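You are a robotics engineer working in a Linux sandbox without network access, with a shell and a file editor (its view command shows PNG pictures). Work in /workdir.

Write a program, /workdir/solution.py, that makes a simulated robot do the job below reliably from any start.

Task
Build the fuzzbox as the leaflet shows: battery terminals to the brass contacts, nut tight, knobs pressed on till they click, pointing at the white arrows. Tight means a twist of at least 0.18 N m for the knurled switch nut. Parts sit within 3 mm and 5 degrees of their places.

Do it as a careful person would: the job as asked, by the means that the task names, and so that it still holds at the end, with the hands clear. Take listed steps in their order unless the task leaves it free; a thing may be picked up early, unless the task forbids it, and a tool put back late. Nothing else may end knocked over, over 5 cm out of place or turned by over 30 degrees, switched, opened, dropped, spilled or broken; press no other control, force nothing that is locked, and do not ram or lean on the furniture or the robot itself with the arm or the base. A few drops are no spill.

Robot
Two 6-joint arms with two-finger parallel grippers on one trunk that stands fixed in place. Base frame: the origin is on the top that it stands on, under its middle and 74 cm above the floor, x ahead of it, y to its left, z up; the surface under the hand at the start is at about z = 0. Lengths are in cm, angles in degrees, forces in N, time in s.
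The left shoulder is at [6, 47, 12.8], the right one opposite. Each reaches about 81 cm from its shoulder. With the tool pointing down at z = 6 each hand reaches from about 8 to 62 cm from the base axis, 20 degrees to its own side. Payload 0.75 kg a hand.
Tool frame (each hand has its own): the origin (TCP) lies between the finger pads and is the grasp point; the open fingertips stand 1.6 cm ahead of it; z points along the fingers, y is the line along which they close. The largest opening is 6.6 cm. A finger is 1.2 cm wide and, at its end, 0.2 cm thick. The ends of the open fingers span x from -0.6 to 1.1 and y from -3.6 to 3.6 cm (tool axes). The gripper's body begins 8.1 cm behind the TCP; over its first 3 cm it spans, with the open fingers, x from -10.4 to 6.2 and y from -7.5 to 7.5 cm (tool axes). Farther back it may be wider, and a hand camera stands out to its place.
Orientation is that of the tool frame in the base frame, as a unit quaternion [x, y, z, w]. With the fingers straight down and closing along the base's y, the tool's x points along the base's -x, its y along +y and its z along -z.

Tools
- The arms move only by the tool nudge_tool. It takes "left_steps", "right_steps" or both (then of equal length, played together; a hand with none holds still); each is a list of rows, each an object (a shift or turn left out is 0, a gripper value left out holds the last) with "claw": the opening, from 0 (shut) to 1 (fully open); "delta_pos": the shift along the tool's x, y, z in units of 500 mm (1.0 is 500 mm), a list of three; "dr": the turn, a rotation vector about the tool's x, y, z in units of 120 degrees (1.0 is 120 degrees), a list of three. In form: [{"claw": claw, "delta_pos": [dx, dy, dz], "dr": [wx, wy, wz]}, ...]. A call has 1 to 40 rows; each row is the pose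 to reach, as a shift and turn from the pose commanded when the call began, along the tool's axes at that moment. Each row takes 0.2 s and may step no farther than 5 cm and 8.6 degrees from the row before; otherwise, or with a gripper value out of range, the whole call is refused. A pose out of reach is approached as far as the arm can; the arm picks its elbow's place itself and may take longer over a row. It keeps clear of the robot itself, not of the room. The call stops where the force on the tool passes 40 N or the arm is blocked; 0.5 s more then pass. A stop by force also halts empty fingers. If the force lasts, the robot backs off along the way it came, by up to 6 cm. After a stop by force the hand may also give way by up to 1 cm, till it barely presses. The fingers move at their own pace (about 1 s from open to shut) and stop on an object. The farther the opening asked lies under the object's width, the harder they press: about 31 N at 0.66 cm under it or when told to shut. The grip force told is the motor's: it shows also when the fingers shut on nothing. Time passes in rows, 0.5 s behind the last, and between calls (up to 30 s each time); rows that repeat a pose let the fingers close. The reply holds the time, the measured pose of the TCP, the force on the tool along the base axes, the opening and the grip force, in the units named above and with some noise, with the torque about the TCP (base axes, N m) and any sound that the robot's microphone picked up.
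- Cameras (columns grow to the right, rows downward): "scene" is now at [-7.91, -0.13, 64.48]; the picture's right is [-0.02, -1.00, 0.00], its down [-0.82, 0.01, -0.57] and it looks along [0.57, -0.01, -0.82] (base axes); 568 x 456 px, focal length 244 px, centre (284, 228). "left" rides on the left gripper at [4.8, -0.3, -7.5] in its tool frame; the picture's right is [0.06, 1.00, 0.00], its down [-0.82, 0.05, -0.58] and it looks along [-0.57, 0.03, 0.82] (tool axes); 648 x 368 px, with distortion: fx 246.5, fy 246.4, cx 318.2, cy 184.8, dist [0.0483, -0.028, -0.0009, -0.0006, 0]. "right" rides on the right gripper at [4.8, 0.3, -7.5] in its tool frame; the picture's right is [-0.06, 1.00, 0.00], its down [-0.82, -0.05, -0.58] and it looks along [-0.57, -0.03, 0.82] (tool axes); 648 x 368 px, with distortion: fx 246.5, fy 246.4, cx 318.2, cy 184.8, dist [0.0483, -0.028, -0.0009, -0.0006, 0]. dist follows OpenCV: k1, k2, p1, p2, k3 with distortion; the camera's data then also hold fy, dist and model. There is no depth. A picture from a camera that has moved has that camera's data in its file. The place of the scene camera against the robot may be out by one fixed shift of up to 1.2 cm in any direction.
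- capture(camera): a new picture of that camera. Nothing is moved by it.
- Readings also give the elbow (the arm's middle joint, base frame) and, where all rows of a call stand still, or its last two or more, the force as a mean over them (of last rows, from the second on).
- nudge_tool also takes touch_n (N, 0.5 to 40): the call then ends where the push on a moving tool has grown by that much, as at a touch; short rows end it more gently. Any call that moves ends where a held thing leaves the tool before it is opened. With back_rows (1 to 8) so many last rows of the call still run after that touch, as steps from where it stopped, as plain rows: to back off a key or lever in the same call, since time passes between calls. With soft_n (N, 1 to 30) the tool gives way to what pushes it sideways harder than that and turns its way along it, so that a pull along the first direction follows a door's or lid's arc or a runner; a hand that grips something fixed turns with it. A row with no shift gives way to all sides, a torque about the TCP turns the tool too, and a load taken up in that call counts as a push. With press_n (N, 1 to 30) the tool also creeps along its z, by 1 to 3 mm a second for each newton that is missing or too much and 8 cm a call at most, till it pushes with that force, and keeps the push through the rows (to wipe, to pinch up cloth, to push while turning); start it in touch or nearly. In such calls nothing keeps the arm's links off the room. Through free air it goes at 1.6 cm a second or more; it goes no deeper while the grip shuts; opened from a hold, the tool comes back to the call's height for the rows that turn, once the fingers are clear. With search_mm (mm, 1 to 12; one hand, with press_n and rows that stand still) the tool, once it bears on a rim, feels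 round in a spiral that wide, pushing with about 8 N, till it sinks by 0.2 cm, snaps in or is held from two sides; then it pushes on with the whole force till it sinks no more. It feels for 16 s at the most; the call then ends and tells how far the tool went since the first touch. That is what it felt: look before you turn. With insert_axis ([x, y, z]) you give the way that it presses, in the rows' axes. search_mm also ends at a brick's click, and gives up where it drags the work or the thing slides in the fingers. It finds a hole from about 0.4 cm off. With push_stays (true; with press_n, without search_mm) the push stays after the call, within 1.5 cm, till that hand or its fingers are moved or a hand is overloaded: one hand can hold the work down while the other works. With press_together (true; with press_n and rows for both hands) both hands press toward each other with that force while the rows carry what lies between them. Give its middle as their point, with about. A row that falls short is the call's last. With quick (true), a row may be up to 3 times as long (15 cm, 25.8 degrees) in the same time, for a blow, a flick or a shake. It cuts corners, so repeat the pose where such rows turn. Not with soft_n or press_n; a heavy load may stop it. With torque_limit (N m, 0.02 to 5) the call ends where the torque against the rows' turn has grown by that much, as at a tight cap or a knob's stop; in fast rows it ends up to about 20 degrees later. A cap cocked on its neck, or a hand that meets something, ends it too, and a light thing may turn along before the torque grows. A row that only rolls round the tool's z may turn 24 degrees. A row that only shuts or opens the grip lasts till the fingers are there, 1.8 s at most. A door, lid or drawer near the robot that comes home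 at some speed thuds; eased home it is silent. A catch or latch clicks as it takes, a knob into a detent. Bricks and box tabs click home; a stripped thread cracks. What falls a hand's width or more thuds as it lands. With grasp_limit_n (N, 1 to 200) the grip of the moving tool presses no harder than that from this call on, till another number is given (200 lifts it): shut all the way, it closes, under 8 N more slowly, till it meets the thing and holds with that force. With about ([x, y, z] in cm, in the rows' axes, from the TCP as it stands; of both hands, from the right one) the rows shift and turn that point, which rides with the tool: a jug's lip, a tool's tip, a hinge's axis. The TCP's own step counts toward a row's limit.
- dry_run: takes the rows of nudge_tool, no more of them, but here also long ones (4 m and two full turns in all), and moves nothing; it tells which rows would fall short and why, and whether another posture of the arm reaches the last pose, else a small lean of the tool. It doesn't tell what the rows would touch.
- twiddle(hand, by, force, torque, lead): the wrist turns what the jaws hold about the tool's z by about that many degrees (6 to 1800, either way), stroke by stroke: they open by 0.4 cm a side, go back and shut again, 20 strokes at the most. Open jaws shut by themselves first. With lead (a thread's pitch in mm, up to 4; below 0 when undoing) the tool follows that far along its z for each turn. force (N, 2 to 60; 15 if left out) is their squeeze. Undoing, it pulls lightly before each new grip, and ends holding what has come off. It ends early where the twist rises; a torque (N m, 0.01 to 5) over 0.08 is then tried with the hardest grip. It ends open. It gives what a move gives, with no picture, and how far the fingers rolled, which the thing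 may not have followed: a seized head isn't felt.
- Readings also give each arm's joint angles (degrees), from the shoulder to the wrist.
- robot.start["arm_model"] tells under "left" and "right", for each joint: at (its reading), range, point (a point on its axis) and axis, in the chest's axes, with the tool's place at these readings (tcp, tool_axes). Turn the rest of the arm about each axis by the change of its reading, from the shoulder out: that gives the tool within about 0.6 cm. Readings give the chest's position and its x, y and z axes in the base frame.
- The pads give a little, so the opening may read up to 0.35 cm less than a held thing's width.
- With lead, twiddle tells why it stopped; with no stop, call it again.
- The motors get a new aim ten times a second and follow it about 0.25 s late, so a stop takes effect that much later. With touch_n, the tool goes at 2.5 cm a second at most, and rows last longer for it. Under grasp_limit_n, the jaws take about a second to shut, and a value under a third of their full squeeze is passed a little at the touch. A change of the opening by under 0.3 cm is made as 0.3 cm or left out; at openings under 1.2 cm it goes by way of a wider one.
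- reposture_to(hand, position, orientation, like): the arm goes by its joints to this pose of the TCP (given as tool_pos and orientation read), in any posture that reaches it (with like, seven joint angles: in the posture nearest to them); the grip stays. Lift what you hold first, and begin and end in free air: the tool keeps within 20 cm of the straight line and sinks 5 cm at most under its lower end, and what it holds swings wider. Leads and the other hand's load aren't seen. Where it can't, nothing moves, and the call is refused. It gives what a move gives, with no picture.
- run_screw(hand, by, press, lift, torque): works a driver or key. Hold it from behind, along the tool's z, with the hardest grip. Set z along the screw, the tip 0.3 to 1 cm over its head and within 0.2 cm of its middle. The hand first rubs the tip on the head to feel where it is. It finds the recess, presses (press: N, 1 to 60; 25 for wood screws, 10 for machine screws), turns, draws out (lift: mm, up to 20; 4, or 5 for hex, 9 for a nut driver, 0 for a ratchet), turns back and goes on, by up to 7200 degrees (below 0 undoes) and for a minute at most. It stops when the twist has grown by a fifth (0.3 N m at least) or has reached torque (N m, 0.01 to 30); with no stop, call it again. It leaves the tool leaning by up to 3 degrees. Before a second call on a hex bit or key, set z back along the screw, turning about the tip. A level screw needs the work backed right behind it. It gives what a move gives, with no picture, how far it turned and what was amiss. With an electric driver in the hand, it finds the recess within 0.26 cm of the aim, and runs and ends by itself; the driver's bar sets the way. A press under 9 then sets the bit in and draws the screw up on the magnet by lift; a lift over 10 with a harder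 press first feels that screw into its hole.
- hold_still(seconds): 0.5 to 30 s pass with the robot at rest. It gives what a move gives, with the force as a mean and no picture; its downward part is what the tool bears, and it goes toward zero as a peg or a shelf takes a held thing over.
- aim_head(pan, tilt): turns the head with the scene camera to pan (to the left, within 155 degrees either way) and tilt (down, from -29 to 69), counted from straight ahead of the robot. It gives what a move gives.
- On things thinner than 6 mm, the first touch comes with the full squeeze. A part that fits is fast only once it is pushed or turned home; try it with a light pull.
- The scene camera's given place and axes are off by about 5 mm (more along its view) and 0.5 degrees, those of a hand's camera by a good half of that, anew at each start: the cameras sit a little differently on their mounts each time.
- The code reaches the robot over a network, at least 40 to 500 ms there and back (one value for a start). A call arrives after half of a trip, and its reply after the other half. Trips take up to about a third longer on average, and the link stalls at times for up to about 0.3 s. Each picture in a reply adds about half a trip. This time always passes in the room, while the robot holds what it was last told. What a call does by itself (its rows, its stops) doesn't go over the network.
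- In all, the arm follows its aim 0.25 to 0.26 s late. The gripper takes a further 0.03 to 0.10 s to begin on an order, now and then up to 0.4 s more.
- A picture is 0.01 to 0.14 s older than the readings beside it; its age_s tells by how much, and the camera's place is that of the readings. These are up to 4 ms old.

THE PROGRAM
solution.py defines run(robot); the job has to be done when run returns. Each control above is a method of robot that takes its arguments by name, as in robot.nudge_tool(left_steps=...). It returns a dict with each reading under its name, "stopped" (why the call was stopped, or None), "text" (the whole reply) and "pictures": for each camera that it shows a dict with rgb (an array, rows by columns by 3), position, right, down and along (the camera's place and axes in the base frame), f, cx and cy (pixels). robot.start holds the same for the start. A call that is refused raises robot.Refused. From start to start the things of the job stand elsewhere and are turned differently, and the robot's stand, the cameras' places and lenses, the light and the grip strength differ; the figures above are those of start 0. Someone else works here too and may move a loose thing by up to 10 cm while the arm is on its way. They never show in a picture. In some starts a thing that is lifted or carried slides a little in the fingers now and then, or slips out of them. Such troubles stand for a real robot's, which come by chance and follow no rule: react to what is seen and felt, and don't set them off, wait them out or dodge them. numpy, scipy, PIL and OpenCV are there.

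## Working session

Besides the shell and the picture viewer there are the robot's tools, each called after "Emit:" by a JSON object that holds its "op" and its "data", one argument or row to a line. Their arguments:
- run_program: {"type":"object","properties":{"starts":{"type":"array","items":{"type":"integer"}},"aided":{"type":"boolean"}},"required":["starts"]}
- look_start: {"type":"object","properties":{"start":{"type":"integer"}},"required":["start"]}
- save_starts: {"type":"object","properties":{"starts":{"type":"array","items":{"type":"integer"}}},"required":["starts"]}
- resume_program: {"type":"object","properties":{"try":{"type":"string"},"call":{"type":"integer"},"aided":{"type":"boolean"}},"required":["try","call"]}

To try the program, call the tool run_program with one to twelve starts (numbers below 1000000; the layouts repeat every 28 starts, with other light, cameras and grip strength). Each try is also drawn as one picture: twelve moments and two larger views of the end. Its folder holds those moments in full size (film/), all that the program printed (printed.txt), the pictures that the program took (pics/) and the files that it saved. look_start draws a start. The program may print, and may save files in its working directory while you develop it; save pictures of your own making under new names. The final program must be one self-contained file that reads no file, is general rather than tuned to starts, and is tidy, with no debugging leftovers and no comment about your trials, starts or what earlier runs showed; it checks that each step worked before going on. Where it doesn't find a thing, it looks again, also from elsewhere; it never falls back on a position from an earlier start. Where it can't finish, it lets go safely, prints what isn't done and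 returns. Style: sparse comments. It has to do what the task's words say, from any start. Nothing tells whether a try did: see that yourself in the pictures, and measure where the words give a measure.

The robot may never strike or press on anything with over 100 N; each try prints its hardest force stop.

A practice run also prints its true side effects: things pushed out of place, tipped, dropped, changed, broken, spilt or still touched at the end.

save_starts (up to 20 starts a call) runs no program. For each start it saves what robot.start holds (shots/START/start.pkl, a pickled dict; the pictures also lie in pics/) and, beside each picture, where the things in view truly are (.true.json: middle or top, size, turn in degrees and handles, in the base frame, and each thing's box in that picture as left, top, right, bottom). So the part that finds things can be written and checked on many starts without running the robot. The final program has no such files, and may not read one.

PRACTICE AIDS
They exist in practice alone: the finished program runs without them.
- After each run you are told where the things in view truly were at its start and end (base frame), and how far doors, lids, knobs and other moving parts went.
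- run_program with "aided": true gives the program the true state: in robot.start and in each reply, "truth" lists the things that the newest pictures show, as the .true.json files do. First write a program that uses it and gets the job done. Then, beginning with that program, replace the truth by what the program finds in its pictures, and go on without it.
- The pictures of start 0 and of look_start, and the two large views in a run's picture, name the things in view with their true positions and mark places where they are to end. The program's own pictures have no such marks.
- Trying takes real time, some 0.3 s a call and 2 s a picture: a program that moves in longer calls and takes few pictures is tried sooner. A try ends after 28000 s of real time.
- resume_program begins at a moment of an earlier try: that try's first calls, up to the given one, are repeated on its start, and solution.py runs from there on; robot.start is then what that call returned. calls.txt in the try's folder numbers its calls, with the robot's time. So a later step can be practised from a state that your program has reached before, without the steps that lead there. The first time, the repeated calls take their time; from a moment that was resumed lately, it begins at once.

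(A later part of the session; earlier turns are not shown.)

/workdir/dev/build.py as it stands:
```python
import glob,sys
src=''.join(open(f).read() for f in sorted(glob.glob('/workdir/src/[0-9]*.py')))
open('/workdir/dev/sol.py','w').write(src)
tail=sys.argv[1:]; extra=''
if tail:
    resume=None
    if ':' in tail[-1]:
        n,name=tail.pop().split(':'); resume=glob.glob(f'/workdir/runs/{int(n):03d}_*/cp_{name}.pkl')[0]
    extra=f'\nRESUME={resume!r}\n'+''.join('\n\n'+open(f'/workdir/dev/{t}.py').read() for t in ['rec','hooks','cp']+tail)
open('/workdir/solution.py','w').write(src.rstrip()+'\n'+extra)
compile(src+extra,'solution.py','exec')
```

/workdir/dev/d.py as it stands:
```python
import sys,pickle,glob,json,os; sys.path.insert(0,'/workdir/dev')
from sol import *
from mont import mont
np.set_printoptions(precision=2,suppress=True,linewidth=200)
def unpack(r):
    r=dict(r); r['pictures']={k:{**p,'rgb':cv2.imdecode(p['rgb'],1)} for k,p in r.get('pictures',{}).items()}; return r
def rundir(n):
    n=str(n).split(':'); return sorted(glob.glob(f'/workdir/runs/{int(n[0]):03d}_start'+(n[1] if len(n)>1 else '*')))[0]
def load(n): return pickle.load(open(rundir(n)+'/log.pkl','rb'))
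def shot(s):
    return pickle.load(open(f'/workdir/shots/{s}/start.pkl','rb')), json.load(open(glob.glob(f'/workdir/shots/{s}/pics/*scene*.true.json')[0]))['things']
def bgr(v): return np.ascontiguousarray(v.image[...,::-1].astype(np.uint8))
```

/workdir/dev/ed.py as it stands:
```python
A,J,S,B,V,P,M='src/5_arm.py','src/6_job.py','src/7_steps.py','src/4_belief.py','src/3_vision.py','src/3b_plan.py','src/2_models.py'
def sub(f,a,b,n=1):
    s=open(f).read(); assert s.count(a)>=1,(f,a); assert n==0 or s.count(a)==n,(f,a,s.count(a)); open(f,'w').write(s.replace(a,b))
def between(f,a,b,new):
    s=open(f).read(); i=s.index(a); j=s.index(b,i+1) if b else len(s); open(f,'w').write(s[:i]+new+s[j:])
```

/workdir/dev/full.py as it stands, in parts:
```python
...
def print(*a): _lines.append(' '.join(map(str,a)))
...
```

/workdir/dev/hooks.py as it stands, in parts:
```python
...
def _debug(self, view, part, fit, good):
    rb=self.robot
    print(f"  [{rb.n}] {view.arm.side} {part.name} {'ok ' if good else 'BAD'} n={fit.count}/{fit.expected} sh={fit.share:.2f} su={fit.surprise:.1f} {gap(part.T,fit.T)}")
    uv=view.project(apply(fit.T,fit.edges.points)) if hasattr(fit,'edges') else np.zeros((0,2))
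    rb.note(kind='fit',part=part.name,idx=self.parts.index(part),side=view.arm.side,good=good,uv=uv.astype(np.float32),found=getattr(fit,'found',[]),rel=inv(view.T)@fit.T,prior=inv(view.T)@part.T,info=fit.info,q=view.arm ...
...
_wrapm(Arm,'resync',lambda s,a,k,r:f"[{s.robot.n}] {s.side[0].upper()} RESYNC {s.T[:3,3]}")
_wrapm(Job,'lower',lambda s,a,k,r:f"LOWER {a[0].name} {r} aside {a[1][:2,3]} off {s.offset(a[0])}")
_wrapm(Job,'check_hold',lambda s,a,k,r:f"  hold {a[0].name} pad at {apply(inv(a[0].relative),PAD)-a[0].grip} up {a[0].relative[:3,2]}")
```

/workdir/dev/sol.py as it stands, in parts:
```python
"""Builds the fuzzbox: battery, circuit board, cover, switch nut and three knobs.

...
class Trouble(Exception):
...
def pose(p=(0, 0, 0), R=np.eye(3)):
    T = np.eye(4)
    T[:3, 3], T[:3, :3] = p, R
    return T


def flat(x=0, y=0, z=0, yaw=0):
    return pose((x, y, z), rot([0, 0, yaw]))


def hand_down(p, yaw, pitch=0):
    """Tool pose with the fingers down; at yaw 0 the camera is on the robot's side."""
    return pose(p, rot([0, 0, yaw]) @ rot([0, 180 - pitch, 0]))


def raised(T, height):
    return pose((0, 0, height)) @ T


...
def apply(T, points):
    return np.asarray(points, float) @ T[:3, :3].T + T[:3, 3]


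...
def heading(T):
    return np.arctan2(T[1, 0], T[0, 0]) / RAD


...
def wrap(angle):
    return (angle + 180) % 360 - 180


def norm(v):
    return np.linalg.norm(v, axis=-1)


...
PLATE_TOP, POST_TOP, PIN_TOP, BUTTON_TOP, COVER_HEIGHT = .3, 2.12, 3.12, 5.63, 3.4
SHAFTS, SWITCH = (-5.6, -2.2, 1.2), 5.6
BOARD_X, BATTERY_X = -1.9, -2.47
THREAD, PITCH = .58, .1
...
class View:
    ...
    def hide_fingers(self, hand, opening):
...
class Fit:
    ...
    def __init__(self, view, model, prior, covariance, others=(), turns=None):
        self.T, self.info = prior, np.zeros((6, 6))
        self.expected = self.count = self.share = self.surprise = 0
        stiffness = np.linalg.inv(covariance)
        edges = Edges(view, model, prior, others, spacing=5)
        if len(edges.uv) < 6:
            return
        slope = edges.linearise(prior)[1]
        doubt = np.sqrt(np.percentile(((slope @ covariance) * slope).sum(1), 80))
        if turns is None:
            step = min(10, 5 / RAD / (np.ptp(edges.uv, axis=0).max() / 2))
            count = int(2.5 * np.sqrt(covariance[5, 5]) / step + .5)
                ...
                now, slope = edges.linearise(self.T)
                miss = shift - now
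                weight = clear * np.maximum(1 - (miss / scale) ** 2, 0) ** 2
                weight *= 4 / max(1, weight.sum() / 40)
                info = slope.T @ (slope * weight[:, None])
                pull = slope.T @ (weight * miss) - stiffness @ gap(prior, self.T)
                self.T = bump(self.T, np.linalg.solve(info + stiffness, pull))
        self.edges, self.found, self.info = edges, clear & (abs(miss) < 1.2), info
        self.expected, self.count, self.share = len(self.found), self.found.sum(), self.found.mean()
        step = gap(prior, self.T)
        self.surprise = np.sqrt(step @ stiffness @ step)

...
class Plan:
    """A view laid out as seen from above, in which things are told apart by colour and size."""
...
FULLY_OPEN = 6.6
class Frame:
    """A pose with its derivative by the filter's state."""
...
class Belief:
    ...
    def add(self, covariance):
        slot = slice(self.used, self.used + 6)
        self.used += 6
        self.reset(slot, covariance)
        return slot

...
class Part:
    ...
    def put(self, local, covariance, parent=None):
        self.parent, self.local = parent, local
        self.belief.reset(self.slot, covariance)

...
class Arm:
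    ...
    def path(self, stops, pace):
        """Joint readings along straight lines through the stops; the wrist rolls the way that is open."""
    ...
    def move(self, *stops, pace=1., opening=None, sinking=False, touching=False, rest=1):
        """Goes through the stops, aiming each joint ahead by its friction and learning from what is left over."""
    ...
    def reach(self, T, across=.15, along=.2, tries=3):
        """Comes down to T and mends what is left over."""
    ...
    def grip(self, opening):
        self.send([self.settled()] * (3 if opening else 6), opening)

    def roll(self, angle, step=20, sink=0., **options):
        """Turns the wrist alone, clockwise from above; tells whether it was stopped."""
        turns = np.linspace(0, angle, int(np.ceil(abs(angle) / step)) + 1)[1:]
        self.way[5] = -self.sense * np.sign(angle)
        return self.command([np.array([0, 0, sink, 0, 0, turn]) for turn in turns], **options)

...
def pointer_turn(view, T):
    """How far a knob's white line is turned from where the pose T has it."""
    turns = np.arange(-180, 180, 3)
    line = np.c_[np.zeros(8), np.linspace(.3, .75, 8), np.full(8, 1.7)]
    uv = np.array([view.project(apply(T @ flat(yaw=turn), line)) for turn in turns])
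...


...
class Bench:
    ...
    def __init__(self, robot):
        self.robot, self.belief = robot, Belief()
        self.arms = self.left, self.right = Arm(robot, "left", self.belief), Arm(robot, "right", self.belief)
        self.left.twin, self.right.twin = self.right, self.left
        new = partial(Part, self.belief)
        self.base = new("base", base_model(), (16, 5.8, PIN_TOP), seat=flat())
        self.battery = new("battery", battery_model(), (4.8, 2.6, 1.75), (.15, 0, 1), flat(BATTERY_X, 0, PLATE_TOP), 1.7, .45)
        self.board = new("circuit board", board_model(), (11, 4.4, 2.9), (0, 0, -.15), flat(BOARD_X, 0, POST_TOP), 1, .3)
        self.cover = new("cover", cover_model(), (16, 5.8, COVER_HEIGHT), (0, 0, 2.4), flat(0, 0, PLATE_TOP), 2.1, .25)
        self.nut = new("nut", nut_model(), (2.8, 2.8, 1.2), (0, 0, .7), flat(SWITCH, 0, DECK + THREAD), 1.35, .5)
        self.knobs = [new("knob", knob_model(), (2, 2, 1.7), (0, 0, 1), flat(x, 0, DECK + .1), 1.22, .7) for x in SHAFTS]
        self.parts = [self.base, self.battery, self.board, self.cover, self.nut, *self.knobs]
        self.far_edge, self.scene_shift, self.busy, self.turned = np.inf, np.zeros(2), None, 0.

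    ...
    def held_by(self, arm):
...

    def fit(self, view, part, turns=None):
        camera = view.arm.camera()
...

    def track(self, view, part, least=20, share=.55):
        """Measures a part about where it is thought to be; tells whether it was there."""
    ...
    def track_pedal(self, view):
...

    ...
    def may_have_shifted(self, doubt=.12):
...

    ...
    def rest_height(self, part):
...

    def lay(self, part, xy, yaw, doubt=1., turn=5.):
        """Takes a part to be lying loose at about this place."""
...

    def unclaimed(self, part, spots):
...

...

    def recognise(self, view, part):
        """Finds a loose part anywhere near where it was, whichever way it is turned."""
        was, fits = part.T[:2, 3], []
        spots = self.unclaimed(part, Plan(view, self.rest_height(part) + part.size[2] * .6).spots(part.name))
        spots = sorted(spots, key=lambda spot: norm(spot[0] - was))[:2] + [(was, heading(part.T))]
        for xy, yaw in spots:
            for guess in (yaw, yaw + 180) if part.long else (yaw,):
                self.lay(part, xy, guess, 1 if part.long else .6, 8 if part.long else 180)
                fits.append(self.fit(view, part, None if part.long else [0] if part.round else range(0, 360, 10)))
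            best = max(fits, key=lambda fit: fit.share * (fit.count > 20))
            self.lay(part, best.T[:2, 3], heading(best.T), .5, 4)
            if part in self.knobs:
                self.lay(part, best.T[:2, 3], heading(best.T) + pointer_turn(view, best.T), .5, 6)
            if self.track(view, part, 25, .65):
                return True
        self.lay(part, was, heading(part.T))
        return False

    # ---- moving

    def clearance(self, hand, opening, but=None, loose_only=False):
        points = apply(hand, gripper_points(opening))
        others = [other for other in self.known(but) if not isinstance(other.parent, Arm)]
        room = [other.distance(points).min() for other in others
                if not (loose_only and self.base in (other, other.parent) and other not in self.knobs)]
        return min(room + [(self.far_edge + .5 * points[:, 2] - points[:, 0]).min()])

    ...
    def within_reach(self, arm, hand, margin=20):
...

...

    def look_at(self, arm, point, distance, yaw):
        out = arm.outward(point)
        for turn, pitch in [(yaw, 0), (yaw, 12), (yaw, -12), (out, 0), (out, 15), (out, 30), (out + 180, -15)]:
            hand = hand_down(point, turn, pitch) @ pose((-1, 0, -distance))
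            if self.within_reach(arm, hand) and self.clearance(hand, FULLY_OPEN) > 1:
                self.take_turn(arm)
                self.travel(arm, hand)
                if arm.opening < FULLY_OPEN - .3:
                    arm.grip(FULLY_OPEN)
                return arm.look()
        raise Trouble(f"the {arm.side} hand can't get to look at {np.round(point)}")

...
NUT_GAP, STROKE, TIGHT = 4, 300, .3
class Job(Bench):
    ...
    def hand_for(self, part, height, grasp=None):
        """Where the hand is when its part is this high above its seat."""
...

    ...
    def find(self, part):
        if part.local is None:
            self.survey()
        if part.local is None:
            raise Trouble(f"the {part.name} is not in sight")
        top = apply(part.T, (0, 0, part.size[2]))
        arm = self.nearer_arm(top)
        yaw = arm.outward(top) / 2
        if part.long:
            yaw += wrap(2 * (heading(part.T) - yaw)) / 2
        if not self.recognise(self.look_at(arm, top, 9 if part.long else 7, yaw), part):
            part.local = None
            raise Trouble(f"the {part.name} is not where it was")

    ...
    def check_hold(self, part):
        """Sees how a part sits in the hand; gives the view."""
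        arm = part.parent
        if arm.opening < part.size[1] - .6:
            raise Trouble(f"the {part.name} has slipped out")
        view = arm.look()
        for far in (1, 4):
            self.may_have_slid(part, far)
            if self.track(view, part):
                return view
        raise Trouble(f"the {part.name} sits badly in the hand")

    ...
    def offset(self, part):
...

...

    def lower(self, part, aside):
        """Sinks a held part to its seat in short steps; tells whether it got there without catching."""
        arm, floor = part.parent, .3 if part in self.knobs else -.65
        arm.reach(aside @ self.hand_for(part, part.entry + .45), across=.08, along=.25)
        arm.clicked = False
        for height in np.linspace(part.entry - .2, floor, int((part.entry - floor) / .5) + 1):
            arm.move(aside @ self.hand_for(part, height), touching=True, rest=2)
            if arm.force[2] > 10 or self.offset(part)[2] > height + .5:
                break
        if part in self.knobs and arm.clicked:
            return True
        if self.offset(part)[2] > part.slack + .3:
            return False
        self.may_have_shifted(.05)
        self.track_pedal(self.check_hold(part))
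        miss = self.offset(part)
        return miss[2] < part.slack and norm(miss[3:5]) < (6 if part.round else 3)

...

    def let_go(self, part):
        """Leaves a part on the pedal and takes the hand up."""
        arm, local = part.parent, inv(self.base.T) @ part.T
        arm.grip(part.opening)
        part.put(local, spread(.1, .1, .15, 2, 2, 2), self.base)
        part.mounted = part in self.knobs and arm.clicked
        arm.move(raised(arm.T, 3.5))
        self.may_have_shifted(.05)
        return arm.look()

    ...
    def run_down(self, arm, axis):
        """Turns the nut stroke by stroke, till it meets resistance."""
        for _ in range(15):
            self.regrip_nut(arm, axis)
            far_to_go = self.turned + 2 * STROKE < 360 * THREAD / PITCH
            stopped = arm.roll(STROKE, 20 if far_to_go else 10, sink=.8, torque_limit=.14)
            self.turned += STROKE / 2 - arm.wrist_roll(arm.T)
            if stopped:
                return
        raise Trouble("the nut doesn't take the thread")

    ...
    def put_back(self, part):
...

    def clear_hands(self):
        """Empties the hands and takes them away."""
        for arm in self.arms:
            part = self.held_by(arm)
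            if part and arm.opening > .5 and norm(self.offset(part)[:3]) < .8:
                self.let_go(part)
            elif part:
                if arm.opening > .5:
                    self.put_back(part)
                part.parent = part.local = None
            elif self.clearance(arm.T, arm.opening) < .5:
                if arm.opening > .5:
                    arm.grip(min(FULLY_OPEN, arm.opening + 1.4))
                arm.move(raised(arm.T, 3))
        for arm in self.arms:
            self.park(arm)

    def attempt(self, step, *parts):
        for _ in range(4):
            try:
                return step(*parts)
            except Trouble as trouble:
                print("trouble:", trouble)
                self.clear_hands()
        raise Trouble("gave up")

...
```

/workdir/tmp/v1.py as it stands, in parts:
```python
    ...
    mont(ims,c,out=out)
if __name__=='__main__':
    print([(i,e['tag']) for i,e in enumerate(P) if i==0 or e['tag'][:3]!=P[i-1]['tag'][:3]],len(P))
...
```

View /workdir/tmp/a.png

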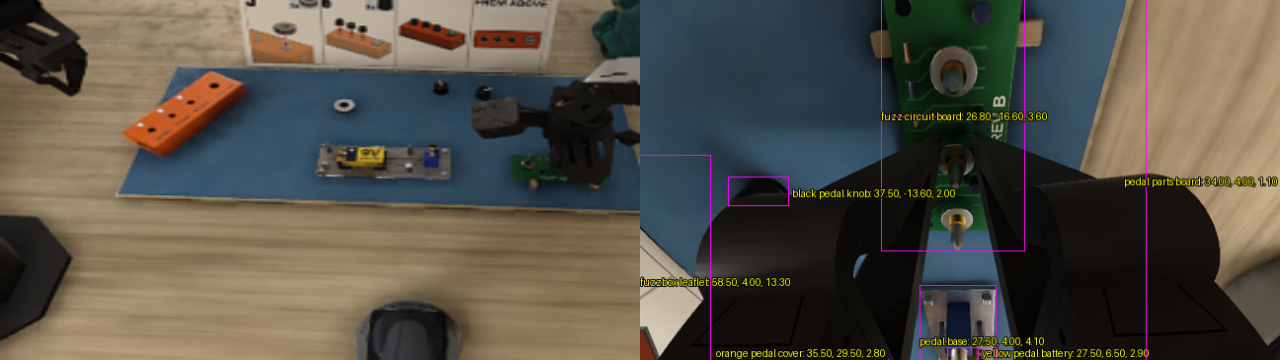

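```bash
cd /workdir; python3 - <<'E'
import sys; sys.path.insert(0,'dev')
from ed import *
sub(A,"def roll(self, angle, step=20, sink=0., **options):","def roll(self, angle, step=20, **options):")
sub(A,"np.array([0, 0, sink, 0, 0, turn])","np.r_[np.zeros(5), turn]")
sub(S,"            stopped = arm.roll(STROKE, 20 if far_to_go else 10, sink=.8, torque_limit=.14)\n",
"""            if self.turned < 3 * STROKE:
                arm.move(raised(arm.T, -.15), touching=True)
            stopped = arm.roll(STROKE, 20 if far_to_go else 10, torque_limit=.14)
""")
sub(J,"(.15, 0, 1), flat(BATTERY_X, 0, PLATE_TOP), 1.7, .45)","(.15, 0, .85), flat(BATTERY_X, 0, TRAY), 1.4, .28)")
sub(J,"(0, 0, -.15), flat(BOARD_X","(0, 0, -.25), flat(BOARD_X")
sub(J,"(0, 0, 2.4), flat(0, 0, PLATE_TOP), 2.1, .25)","(0, 0, 2.1), flat(0, 0, PLATE_TOP), 2.1, .25)")
sub(M,"BOARD_X, BATTERY_X = -1.9, -2.47","BOARD_X, BATTERY_X, TRAY = -1.9, -2.5, .62")
sub(V,"        self.expected = self.count = self.share = self.surprise = 0\n","        self.count = self.share = self.merit = self.surprise = 0\n")
sub(V,"self.expected, self.count, self.share = len(self.found), self.found.sum(), self.found.mean()","self.count, self.share, self.merit = self.found.sum(), self.found.mean(), (self.found - .4).sum()")
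sub('dev/hooks.py',"{fit.count}/{fit.expected}","{fit.count}")
between(J,"    def recognise(","    # ---- moving",'''    def guesses(self, part, xy, yaw):
        """The places, headings and turns about them to try for a part that shows as a patch."""
        if part.long:
            return [(apply(flat(*xy, yaw=yaw), (x, 0, 0))[:2], yaw + turn, None) for x in (0, -3, 3) for turn in (0, 180)]
        if part.round:
            return [(xy, yaw, [0])]
        return [(xy, yaw + turn, range(-40, 50, 10)) for turn in (0, 90, 180, 270)]

    def recognise(self, view, part):
        """Finds a loose part anywhere near where it was, whichever way it is turned."""
        was, fits = (part.T[:2, 3], heading(part.T)), []
        spots = self.unclaimed(part, Plan(view, self.rest_height(part) + part.size[2] * .6).spots(part.name))
        for spot in sorted(spots, key=lambda spot: norm(spot[0] - was[0]))[:2] + [was]:
            for xy, yaw, turns in self.guesses(part, *spot):
                self.lay(part, xy, yaw, 1 if part.long else .6, 8 if part.long else 90)
                fits.append(self.fit(view, part, turns))
            best = max(fits, key=lambda fit: fit.merit)
            if best.share > .75 and best.count > 25:
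                break
        self.lay(part, best.T[:2, 3], heading(best.T), .5, 4)
        if part in self.knobs:
            self.lay(part, best.T[:2, 3], heading(best.T) + pointer_turn(view, best.T), .5, 6)
        return self.track(view, part, 25)

''')
sub(J,"def look_at(self, arm, point, distance, yaw):","def look_at(self, arm, point, distance, yaw, back=-1.):")
sub(J,"hand = hand_down(point, turn, pitch) @ pose((-1, 0, -distance))\n            if self.within_reach(arm, hand) and","hand = hand_down(point, turn, pitch) @ pose((back, 0, -distance))\n            if self.within_reach(arm, hand) and")
sub(S,"self.look_at(arm, top, 9 if part.long else 7, yaw)","self.look_at(arm, top, 9 if part.long else 7, yaw, part.size[0] / 2 - 2.5)")
sub(S,"            if self.track(view, part):\n                return view","            if self.track(view, part, share=.45):\n                return view")
between(S,"    def lower(self","    def let_go(",'''    def sink(self, part, floor):
        """Takes a held part down in short steps, till it bears on something."""
        arm, height = part.parent, self.offset(part)[2]
        while height > floor:
            height = max(floor, height - .5)
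            arm.move(self.hand_for(part, height), touching=True, rest=2)
            if arm.force[2] > 8 or self.offset(part)[2] > height + .4:
                return

    def lower(self, part):
        """Sets a held part on its seat, rubbing it to and fro where it catches; tells whether it got there."""
        arm, floor = part.parent, .3 if part in self.knobs else -.6
        arm.reach(self.hand_for(part, part.entry + .45), across=.08, along=.25)
        arm.clicked = False
        self.sink(part, floor)
        for side, y in (-1, 0), (1, .13), (-1, -.13), (1, .26), (-1, -.26):
            height = self.offset(part)[2]
            if height < part.slack - .1:
                break
            hand = self.hand_for(part, height - .2)
            sweep = [pose(self.base.T[:3, :3] @ (side * x, y, 0)) @ hand for x in (0, .15, .3, .15, 0, -.15, -.3, -.15, 0)]
            arm.move(*sweep, touching=True)
            if self.offset(part)[2] < height - .15:
                self.sink(part, floor)
        if part in self.knobs and arm.clicked:
            return True
        self.may_have_shifted()
        self.track_pedal(self.check_hold(part))
        miss = self.offset(part)
        return miss[2] < part.slack and norm(miss[3:5]) < (6 if part.round else 3.5)

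    def insert(self, part):
        arm = part.parent
        arm.move(self.hand_for(part, part.entry + 1), sinking=True)
        for _ in range(3):
            self.track_pedal(self.check_hold(part))
            if self.lower(part):
                return
            arm.move(raised(arm.T, part.entry + .9 - self.offset(part)[2]))
        raise Trouble(f"the {part.name} doesn't go in")

''')
between(S,"    def clear_hands(","    def attempt(",'''    def empty(self, arm):
        part = self.held_by(arm)
        if part and arm.opening > part.size[1] - .6 and norm(self.offset(part)[:3]) < .8:
            self.let_go(part)
        elif part:
            if arm.opening > .5:
                self.put_back(part)
            part.parent = part.local = None
        elif self.clearance(arm.T, arm.opening) < .5:
            if arm.opening > .5:
                arm.grip(min(FULLY_OPEN, arm.opening + 1.4))
            arm.move(raised(arm.T, 3))

    def clear_hands(self):
        """Empties the hands and takes them away."""
        for step in self.empty, self.park:
            for arm in self.arms:
                for _ in range(3):
                    try:
                        step(arm)
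                        break
                    except Trouble as trouble:
                        print("trouble:", trouble)

''')
sub('dev/hooks.py',"aside {a[1][:2,3]} off","off")
E
python3 dev/build.py full
cat > tmp/r1.py <<'E'
import sys; sys.path.insert(0,'/workdir/dev')
from d import *
import time
class FA:
    def __init__(s,T): s.T=T
    def camera(s): return Frame(s.T,np.zeros((6,Belief.SIZE)))
def bench(L):
    class R: pass
    r=R(); r.start=unpack(L[0]['reply']); return Job(r)
def view_of(L,n):
    e=[e for e in L if e.get('n')==n and e['name']=='capture'][0]; v=View(list(unpack(e['reply'])['pictures'].values())[0])
    f=[f for f in L if f.get('n')==n and f.get('kind')=='fit'][0]; v.T=f['cam']; v.hide_fingers(f['hand'],f['opening']); v.arm=FA(f['cam']); return v,f
if __name__=='__main__':
  for s in (0,1,2,6,7,8,9,10,11,12,13,16):
    L=load(f'23:{s}'); truth={t['name'].split()[-1]:t for t in shot(s)[1]}; seen=set(); out=[]
    for f in L:
        if f.get('kind')=='fit' and f['parent'] is None and f['part']!='base' and f['idx'] not in seen:
            seen.add(f['idx']); j=bench(L); v,f=view_of(L,f['n']); p=j.parts[f['idx']]
            for q,T in zip(j.parts,f['all']):
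                if T is not None and (q is j.base or q.mounted is False and q is not p): q.put(T,np.zeros((6,6)))
            t=truth[{'circuit board':'board'}.get(p.name,p.name)] if p.name!='circuit board' else [t for t in shot(s)[1] if 'circuit' in t['name']][0]
            j.lay(p,np.array(t['centre'][:2])+[-.5,.7],t['yaw']+5); t0=time.time(); got=[]
            j.debug=lambda v,p,fit,g: got.append(fit); ok=j.recognise(v,p)
            out.append(f"{p.name[:3]} {int(ok)} sh{got[-1].share:.2f} d{norm(p.T[:2,3]-t['centre'][:2]):.1f} y{wrap(heading(p.T)-t['yaw']) if p is not j.nut else 0:.0f} {time.time()-t0:.1f}s")
    print(s,' | '.join(out))
E
python3 tmp/r1.py
```

```text
0 bat 1 sh0.80 d0.5 y0 2.6s | cir 1 sh1.00 d0.4 y-0 3.5s | cov 1 sh0.87 d0.3 y-1 5.9s | nut 1 sh1.00 d0.3 y0 0.1s
1 bat 1 sh0.88 d0.6 y1 2.1s
2 bat 1 sh0.98 d0.3 y-0 2.0s | cir 1 sh1.00 d0.3 y-0 3.3s | cov 1 sh0.87 d0.4 y-0 6.2s | nut 1 sh1.00 d0.2 y0 0.1s
6 bat 1 sh1.00 d0.2 y0 2.2s | cir 1 sh1.00 d0.4 y-0 3.6s | cov 1 sh1.00 d0.1 y-0 6.0s | nut 1 sh0.95 d0.1 y0 0.1s
7 bat 1 sh0.98 d0.3 y0 2.2s | cir 1 sh1.00 d0.3 y1 3.9s | cov 1 sh0.90 d0.2 y1 6.4s | nut 1 sh0.95 d0.3 y0 0.1s
8 bat 1 sh0.97 d0.5 y-2 2.2s | cir 1 sh1.00 d0.4 y-1 3.9s | cov 1 sh1.00 d0.3 y-1 6.6s | nut 1 sh0.99 d0.5 y0 0.1s
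9 bat 1 sh0.98 d0.5 y-0 2.3s
10 bat 1 sh0.92 d0.3 y-0 2.8s
11 bat 1 sh0.86 d0.3 y0 2.9s | cir 1 sh0.98 d0.2 y1 3.8s
12 bat 1 sh0.94 d0.1 y1 2.9s | cir 1 sh1.00 d0.2 y1 4.2s | cov 1 sh0.99 d0.2 y1 7.1s
13 bat 1 sh0.96 d0.1 y-0 2.9s | cir 1 sh0.99 d0.1 y-0 3.9s | cov 1 sh0.99 d0.1 y0 8.0s
16 bat 1 sh0.95 d0.6 y0 2.1s
```

```bash
cd /workdir && ls && wc -l src/*.py && cat src/7_steps.py
```

```text
dev
pics
runs
shots
solution.py
src
src_old_ctx3
start0
tmp
   99 src/1_geom.py
  201 src/2_models.py
  190 src/3_vision.py
   66 src/3b_plan.py
  106 src/4_belief.py
  236 src/5_arm.py
  281 src/6_job.py
  394 src/7_steps.py
 1573 total
# ---------------------------------------------------------------- the job

NUT_GAP, STROKE, TIGHT = 4, 300, .3


class Job(Bench):

    # ---- picking

    def hand_for(self, part, height, grasp=None):
        """Where the hand is when its part is this high above its seat."""
        return raised(self.base.T @ part.seat, height) @ (inv(part.relative) if grasp is None else grasp)

    def grasps(self, part):
        """Hand poses in the part's frame, each with a cost."""
        for yaw in range(0, 360, 15) if part.round else (0, 180):
            for pitch in (0, 8, -8, 15, -15, 22, -22):
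                yield hand_down(part.grip, yaw, pitch) @ pose(-PAD), abs(pitch) / 10

    def plan_grasp(self, part):
        """The arm and grasp that serve both for taking the part and for putting it on its seat."""
        options, nearer = [], self.nearer_arm(part.T[:3, 3])
        for grasp, cost in self.grasps(part):
            for arm in self.arms:
                here, there = part.T @ grasp, self.hand_for(part, 0, grasp)
                if part is self.nut:
                    there = self.hand_for(part, 0, flat(yaw=-arm.wrist_roll(there)) @ grasp)
                rolls = [arm.wrist_roll(here), arm.wrist_roll(there)]
                options.append((cost + (norm(rolls) / 170) ** 2 + (arm is not nearer), arm, grasp, here, there))
        best = (np.inf, None, None)
        for cost, arm, grasp, here, there in sorted(options, key=lambda option: option[0]):
            if cost >= best[0]:
                break
            room = min(self.clearance(here, part.opening, part, part.parent is self.base),
                       self.clearance(there, part.opening, part, True))
            cost += 6 * max(0, 1 - room) ** 2
            top = raised(there, BUTTON_TOP + 1 - part.seat[2, 3])
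            if room > .1 and cost < best[0] and all(self.within_reach(arm, T) for T in (top, raised(here, 4), there, here)):
                best = (cost, arm, grasp)
        return best[1:]

    def find(self, part):
        if part.local is None:
            self.survey()
        if part.local is None:
            raise Trouble(f"the {part.name} is not in sight")
        top = apply(part.T, (0, 0, part.size[2]))
        arm = self.nearer_arm(top)
        yaw = arm.outward(top) / 2
        if part.long:
            yaw += wrap(2 * (heading(part.T) - yaw)) / 2
        if not self.recognise(self.look_at(arm, top, 9 if part.long else 7, yaw, part.size[0] / 2 - 2.5), part):
            part.local = None
            raise Trouble(f"the {part.name} is not where it was")

    def pick(self, part):
        arm, grasp = self.plan_grasp(part)
        if arm is None:
            raise Trouble(f"no way to take the {part.name}")
        self.travel(arm, raised(part.T @ grasp, min(3.5, part.size[2] - part.grip[2] + 1.8)), opening=part.opening)
        if not self.track(arm.look(), part):
            raise Trouble(f"the {part.name} has moved")
        arm.reach(raised(part.T @ grasp, 1.1), across=.2, along=.4, tries=2)
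        arm.reach(part.T @ grasp)
        if not self.track(arm.look(), part, share=.45):
            raise Trouble(f"the {part.name} is not between the fingers")
        held, lift = inv(arm.T) @ part.T, 2 + (part.entry if part.parent is self.base else 0)
        if part.parent is None:
            part.origin = part.T
        arm.grip(0)
        if abs(arm.opening - part.size[1]) > .5:
            arm.grip(part.opening)
            raise Trouble(f"the {part.name} is not in the hand")
        held[1, 3] -= apply(held, part.grip)[1]
        part.put(held, np.zeros((6, 6)), arm)
        self.may_have_slid(part)
        arm.move(raised(arm.T, lift))
        self.check_hold(part)
        if part is self.nut:
            part.seat = part.seat @ flat(yaw=-arm.wrist_roll(self.hand_for(part, 0)))

    def may_have_slid(self, part, far=1):
        A = adjoint(inv(pose(PAD)) @ part.relative)
        part.loosen(A @ spread(.12 * far, .04, .12 * far, .7, 2.5 * far, 3 if part.round else .7) @ A.T)

    def check_hold(self, part):
        """Sees how a part sits in the hand; gives the view."""
        arm = part.parent
        if arm.opening < part.size[1] - .6:
            raise Trouble(f"the {part.name} has slipped out")
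        view = arm.look()
        for far in (1, 4):
            self.may_have_slid(part, far)
            if self.track(view, part, share=.45):
                return view
        raise Trouble(f"the {part.name} sits badly in the hand")

    # ---- placing

    def offset(self, part):
        return gap(self.base.T @ part.seat, part.T)

    def lookout(self, part):
        """A pose above the seat from which the hand sees the pedal past its load."""
        arm, low = part.parent, self.hand_for(part, part.entry)
        above = next(self.safe_levels(arm, low, low))
        if not part.long:
            return above
        shifts = [pose(self.base.T[:3, :3] @ (x, y, 0)) @ above for x in (-2, 2, 0) for y in (7, -7)]
        return min(shifts, key=lambda T: norm(T[:3, 3] - arm.pivots[0]) + 100 * (T[0, 3] < 18 or not self.within_reach(arm, T)))

    def bring(self, part):
        arm = part.parent
        self.travel(arm, self.lookout(part))
        if not self.locate_pedal(self.check_hold(part)):
            self.find_pedal(arm.twin)
            self.travel(arm, self.lookout(part))
            if not self.locate_pedal(self.check_hold(part)):
                raise Trouble("the pedal is not in sight")
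        low = self.hand_for(part, part.entry)
        arm.move(next(self.safe_levels(arm, low, low)))

    def sink(self, part, floor):
        """Takes a held part down in short steps, till it bears on something."""
        arm, height = part.parent, self.offset(part)[2]
        while height > floor:
            height = max(floor, height - .5)
            arm.move(self.hand_for(part, height), touching=True, rest=2)
            if arm.force[2] > 8 or self.offset(part)[2] > height + .4:
                return

    def lower(self, part):
        """Sets a held part on its seat, rubbing it to and fro where it catches; tells whether it got there."""
        arm, floor = part.parent, .3 if part in self.knobs else -.6
        arm.reach(self.hand_for(part, part.entry + .45), across=.08, along=.25)
        arm.clicked = False
        self.sink(part, floor)
        for side, y in (-1, 0), (1, .13), (-1, -.13), (1, .26), (-1, -.26):
            height = self.offset(part)[2]
            if height < part.slack - .1:
                break
            hand = self.hand_for(part, height - .2)
            sweep = [pose(self.base.T[:3, :3] @ (side * x, y, 0)) @ hand for x in (0, .15, .3, .15, 0, -.15, -.3, -.15, 0)]
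            arm.move(*sweep, touching=True)
            if self.offset(part)[2] < height - .15:
                self.sink(part, floor)
        if part in self.knobs and arm.clicked:
            return True
        self.may_have_shifted()
        self.track_pedal(self.check_hold(part))
        miss = self.offset(part)
        return miss[2] < part.slack and norm(miss[3:5]) < (6 if part.round else 3.5)

    def insert(self, part):
        arm = part.parent
        arm.move(self.hand_for(part, part.entry + 1), sinking=True)
        for _ in range(3):
            self.track_pedal(self.check_hold(part))
            if self.lower(part):
                return
            arm.move(raised(arm.T, part.entry + .9 - self.offset(part)[2]))
        raise Trouble(f"the {part.name} doesn't go in")

    def let_go(self, part):
        """Leaves a part on the pedal and takes the hand up."""
        arm, local = part.parent, inv(self.base.T) @ part.T
        arm.grip(part.opening)
        part.put(local, spread(.1, .1, .15, 2, 2, 2), self.base)
        part.mounted = part in self.knobs and arm.clicked
        arm.move(raised(arm.T, 3.5))
        self.may_have_shifted(.05)
        return arm.look()

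    def confirm(self, view, part):
        """Checks that a part sits in its place, and takes it as a piece of the pedal from then on."""
        self.track_pedal(view)
        if not self.track(view, part):
            part.parent = part.local = None
            raise Trouble(f"the {part.name} is not on the pedal")
        miss = self.offset(part)
        self.debug_miss(part, miss)
        if norm(miss[:2]) > .4 or miss[2] > min(part.slack + .15, .6) or norm(miss[3:5]) > (8 if part.round else 4):
            raise Trouble(f"the {part.name} sits askew")
        if part.long:
            self.may_have_shifted()
            part.put(part.seat, spread(.03, .03, .03, .15, .1, .2), self.base)
        part.mounted = True
        self.track_pedal(view)

    def debug_miss(self, part, miss):
        pass

    def present(self, part):
        """Brings a part, from wherever it is, down onto its seat."""
        if part.parent is None:
            self.find(part)
        self.pick(part)
        self.bring(part)
        self.insert(part)

    def mount(self, part):
        self.present(part)
        self.confirm(self.let_go(part), part)

    # ---- the nut

    def steady(self, arm):
        """Holds the far end of the cover down with shut fingertips, so that the pedal can't spin."""
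        if not self.locate_pedal(self.look_at(arm, apply(self.base.T, (-3, 0, DECK)), 8, heading(self.base.T))):
            self.find_pedal(arm)
        tips = self.base.T @ hand_down((-7, -1.3, DECK), -8, 55) @ pose((-.87, 0, -1.7))
        arm.move(raised(tips, 3), opening=0)
        arm.reach(raised(tips, .8))
        arm.press(tips, 10)
        if abs(arm.T[2, 3] - tips[2, 3]) > .5:
            raise Trouble("the hand misses the cover")
        self.busy = None
        return tips

    def switch(self):
        return apply(self.base.T, (SWITCH, 0, DECK))

    def round_nut(self, arm, axis, roll, height):
        """The hand's pose on the switch's axis, with the fingertips this high above the cover."""
        return hand_down(axis + (0, 0, height + 1.7), arm.outward(axis) + roll)

    def regrip_nut(self, arm, axis):
        arm.grip(NUT_GAP)
        arm.roll(arm.wrist_roll(arm.T) - STROKE / 2)
        if arm.adrift:
            arm.resync()
        if self.locate_pedal(arm.look()) and norm(self.switch() - axis) > .45:
            axis[:] = self.switch()
        height = .45 + .7 * max(0, THREAD - PITCH * self.turned / 360)
        arm.reach(self.round_nut(arm, axis, STROKE / 2, height), across=.15, along=.2)
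        arm.grip(0)
        if abs(arm.opening - 2.6) > .3:
            raise Trouble("the nut is not between the fingers")

    def run_down(self, arm, axis):
        """Turns the nut stroke by stroke, till it meets resistance."""
        for _ in range(15):
            self.regrip_nut(arm, axis)
            far_to_go = self.turned + 2 * STROKE < 360 * THREAD / PITCH
            if self.turned < 3 * STROKE:
                arm.move(raised(arm.T, -.15), touching=True)
            stopped = arm.roll(STROKE, 20 if far_to_go else 10, torque_limit=.14)
            self.turned += STROKE / 2 - arm.wrist_roll(arm.T)
            if stopped:
                return
        raise Trouble("the nut doesn't take the thread")

    def snug_up(self, arm, axis):
        """Turns the nut by a few degrees at a time; tells whether it got tight."""
        self.regrip_nut(arm, axis)
        twists = [0]
        while min(twists[-2:]) < TIGHT and arm.wrist_roll(arm.T) > STROKE / 2 - 70:
            arm.roll(8 if twists[-1] < .12 else 3 if twists[-1] < TIGHT else 1)
            twists.append(arm.twist)
        print("turned", self.turned, "twists", twists)
        return min(twists[-2:]) >= TIGHT

    def tighten(self):
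        arm = self.nearer_arm(self.switch())
        tips = self.steady(arm.twin)
        self.travel(arm, self.round_nut(arm, self.switch(), 0, 2.6), opening=NUT_GAP)
        self.may_have_shifted()
        if not self.locate_pedal(arm.look()):
            raise Trouble("the pedal is not in sight")
        axis = self.switch()
        arm.reach(self.round_nut(arm, axis, 0, 1))
        for _ in range(4):
            self.run_down(arm, axis)
            arm.twin.press(tips, 10)
            if self.snug_up(arm, axis):
                break
        else:
            raise Trouble("the nut doesn't get tight")
        self.clear_hands()
        self.nut.put(flat(SWITCH, 0, DECK), spread(.03, .03, .3, .3, .3, 1), self.base)
        view = self.look_at(arm, self.switch(), 8, 0)
        if self.locate_pedal(view) and self.track(view, self.nut) and self.nut.relative[2, 3] > DECK + .5:
            raise Trouble("the nut binds before it is down")
        print("nut height", self.nut.relative[2, 3] - DECK)

    # ---- the knobs

    def press_in_grip(self, knob):
        """Pushes a knob down its shaft, keeping it pointed at its arrow."""
        arm = knob.parent
        start, shaft, depth = arm.T, pose(knob.T[:3, 3]), 0
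        for _ in range(22):
            askew = self.offset(knob)[5]
            if arm.clicked or arm.force[2] > 31 or arm.T[2, 3] < start[2, 3] - 1.1:
                return
            depth += .35 * (abs(askew) < 2)
            turn = wrap(heading(arm.T) - heading(start)) - askew * (abs(askew) > .7)
            arm.move(raised(shaft @ flat(yaw=turn) @ inv(shaft) @ start, -depth), touching=True, rest=2)
            if not arm.clicked:
                self.track_pedal(self.check_hold(knob))

    def press_with_tips(self, arm, knob):
        tips = pose(apply(self.base.T @ knob.seat, (0, 0, knob.size[2])), arm.T[:3, :3]) @ pose((-.37, 0, -1.7))
        arm.move(raised(tips, 1.5), opening=0)
        arm.reach(raised(tips, .7))
        arm.press(tips, 33)
        arm.move(raised(tips, 3), opening=knob.opening)
        return arm.look()

    def press_on(self, knob):
        if knob.mounted:
            return
        self.present(knob)
        arm = knob.parent
        self.press_in_grip(knob)
        view = self.let_go(knob)
        if not arm.clicked:
            self.confirm(view, knob)
            knob.mounted = False
            view = self.press_with_tips(arm, knob)
        if not arm.clicked:
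            raise Trouble("the knob doesn't click")
        knob.mounted = True
        self.track_pedal(view)
        self.track(view, knob)
        self.debug_miss(knob, self.offset(knob))

    # ---- the whole

    def put_back(self, part):
        arm = part.parent
        there = part.origin @ inv(part.relative)
        self.travel(arm, raised(there, 1.5))
        arm.press(raised(there, 1), 7, give=1.6)
        arm.grip(part.opening)
        arm.move(raised(arm.T, 3))

    def empty(self, arm):
        part = self.held_by(arm)
        if part and arm.opening > part.size[1] - .6 and norm(self.offset(part)[:3]) < .8:
            self.let_go(part)
        elif part:
            if arm.opening > .5:
                self.put_back(part)
            part.parent = part.local = None
        elif self.clearance(arm.T, arm.opening) < .5:
            if arm.opening > .5:
                arm.grip(min(FULLY_OPEN, arm.opening + 1.4))
            arm.move(raised(arm.T, 3))

    def clear_hands(self):
        """Empties the hands and takes them away."""
        for step in self.empty, self.park:
            for arm in self.arms:
                for _ in range(3):
                    try:
                        step(arm)
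                        break
                    except Trouble as trouble:
                        print("trouble:", trouble)

    def attempt(self, step, *parts):
        for _ in range(4):
            try:
                return step(*parts)
            except Trouble as trouble:
                print("trouble:", trouble)
                self.clear_hands()
        raise Trouble("gave up")

    def build(self):
        if self.base.local is None:
            self.attempt(self.calibrate)
            self.survey()
            self.stage("a")
        for part in self.battery, self.board, self.cover, self.nut:
            if not part.mounted:
                self.attempt(self.mount, part)
                self.stage(part.name[:3])
        if not self.turned:
            self.attempt(self.tighten)
            self.stage("tight")
        for i, knob in enumerate(self.knobs):
            if not knob.mounted:
                self.attempt(self.press_on, knob)
                self.stage(f"k{i}")
        self.clear_hands()

    def stage(self, name):
        pass


def run(robot):
    Job(robot).build()
```

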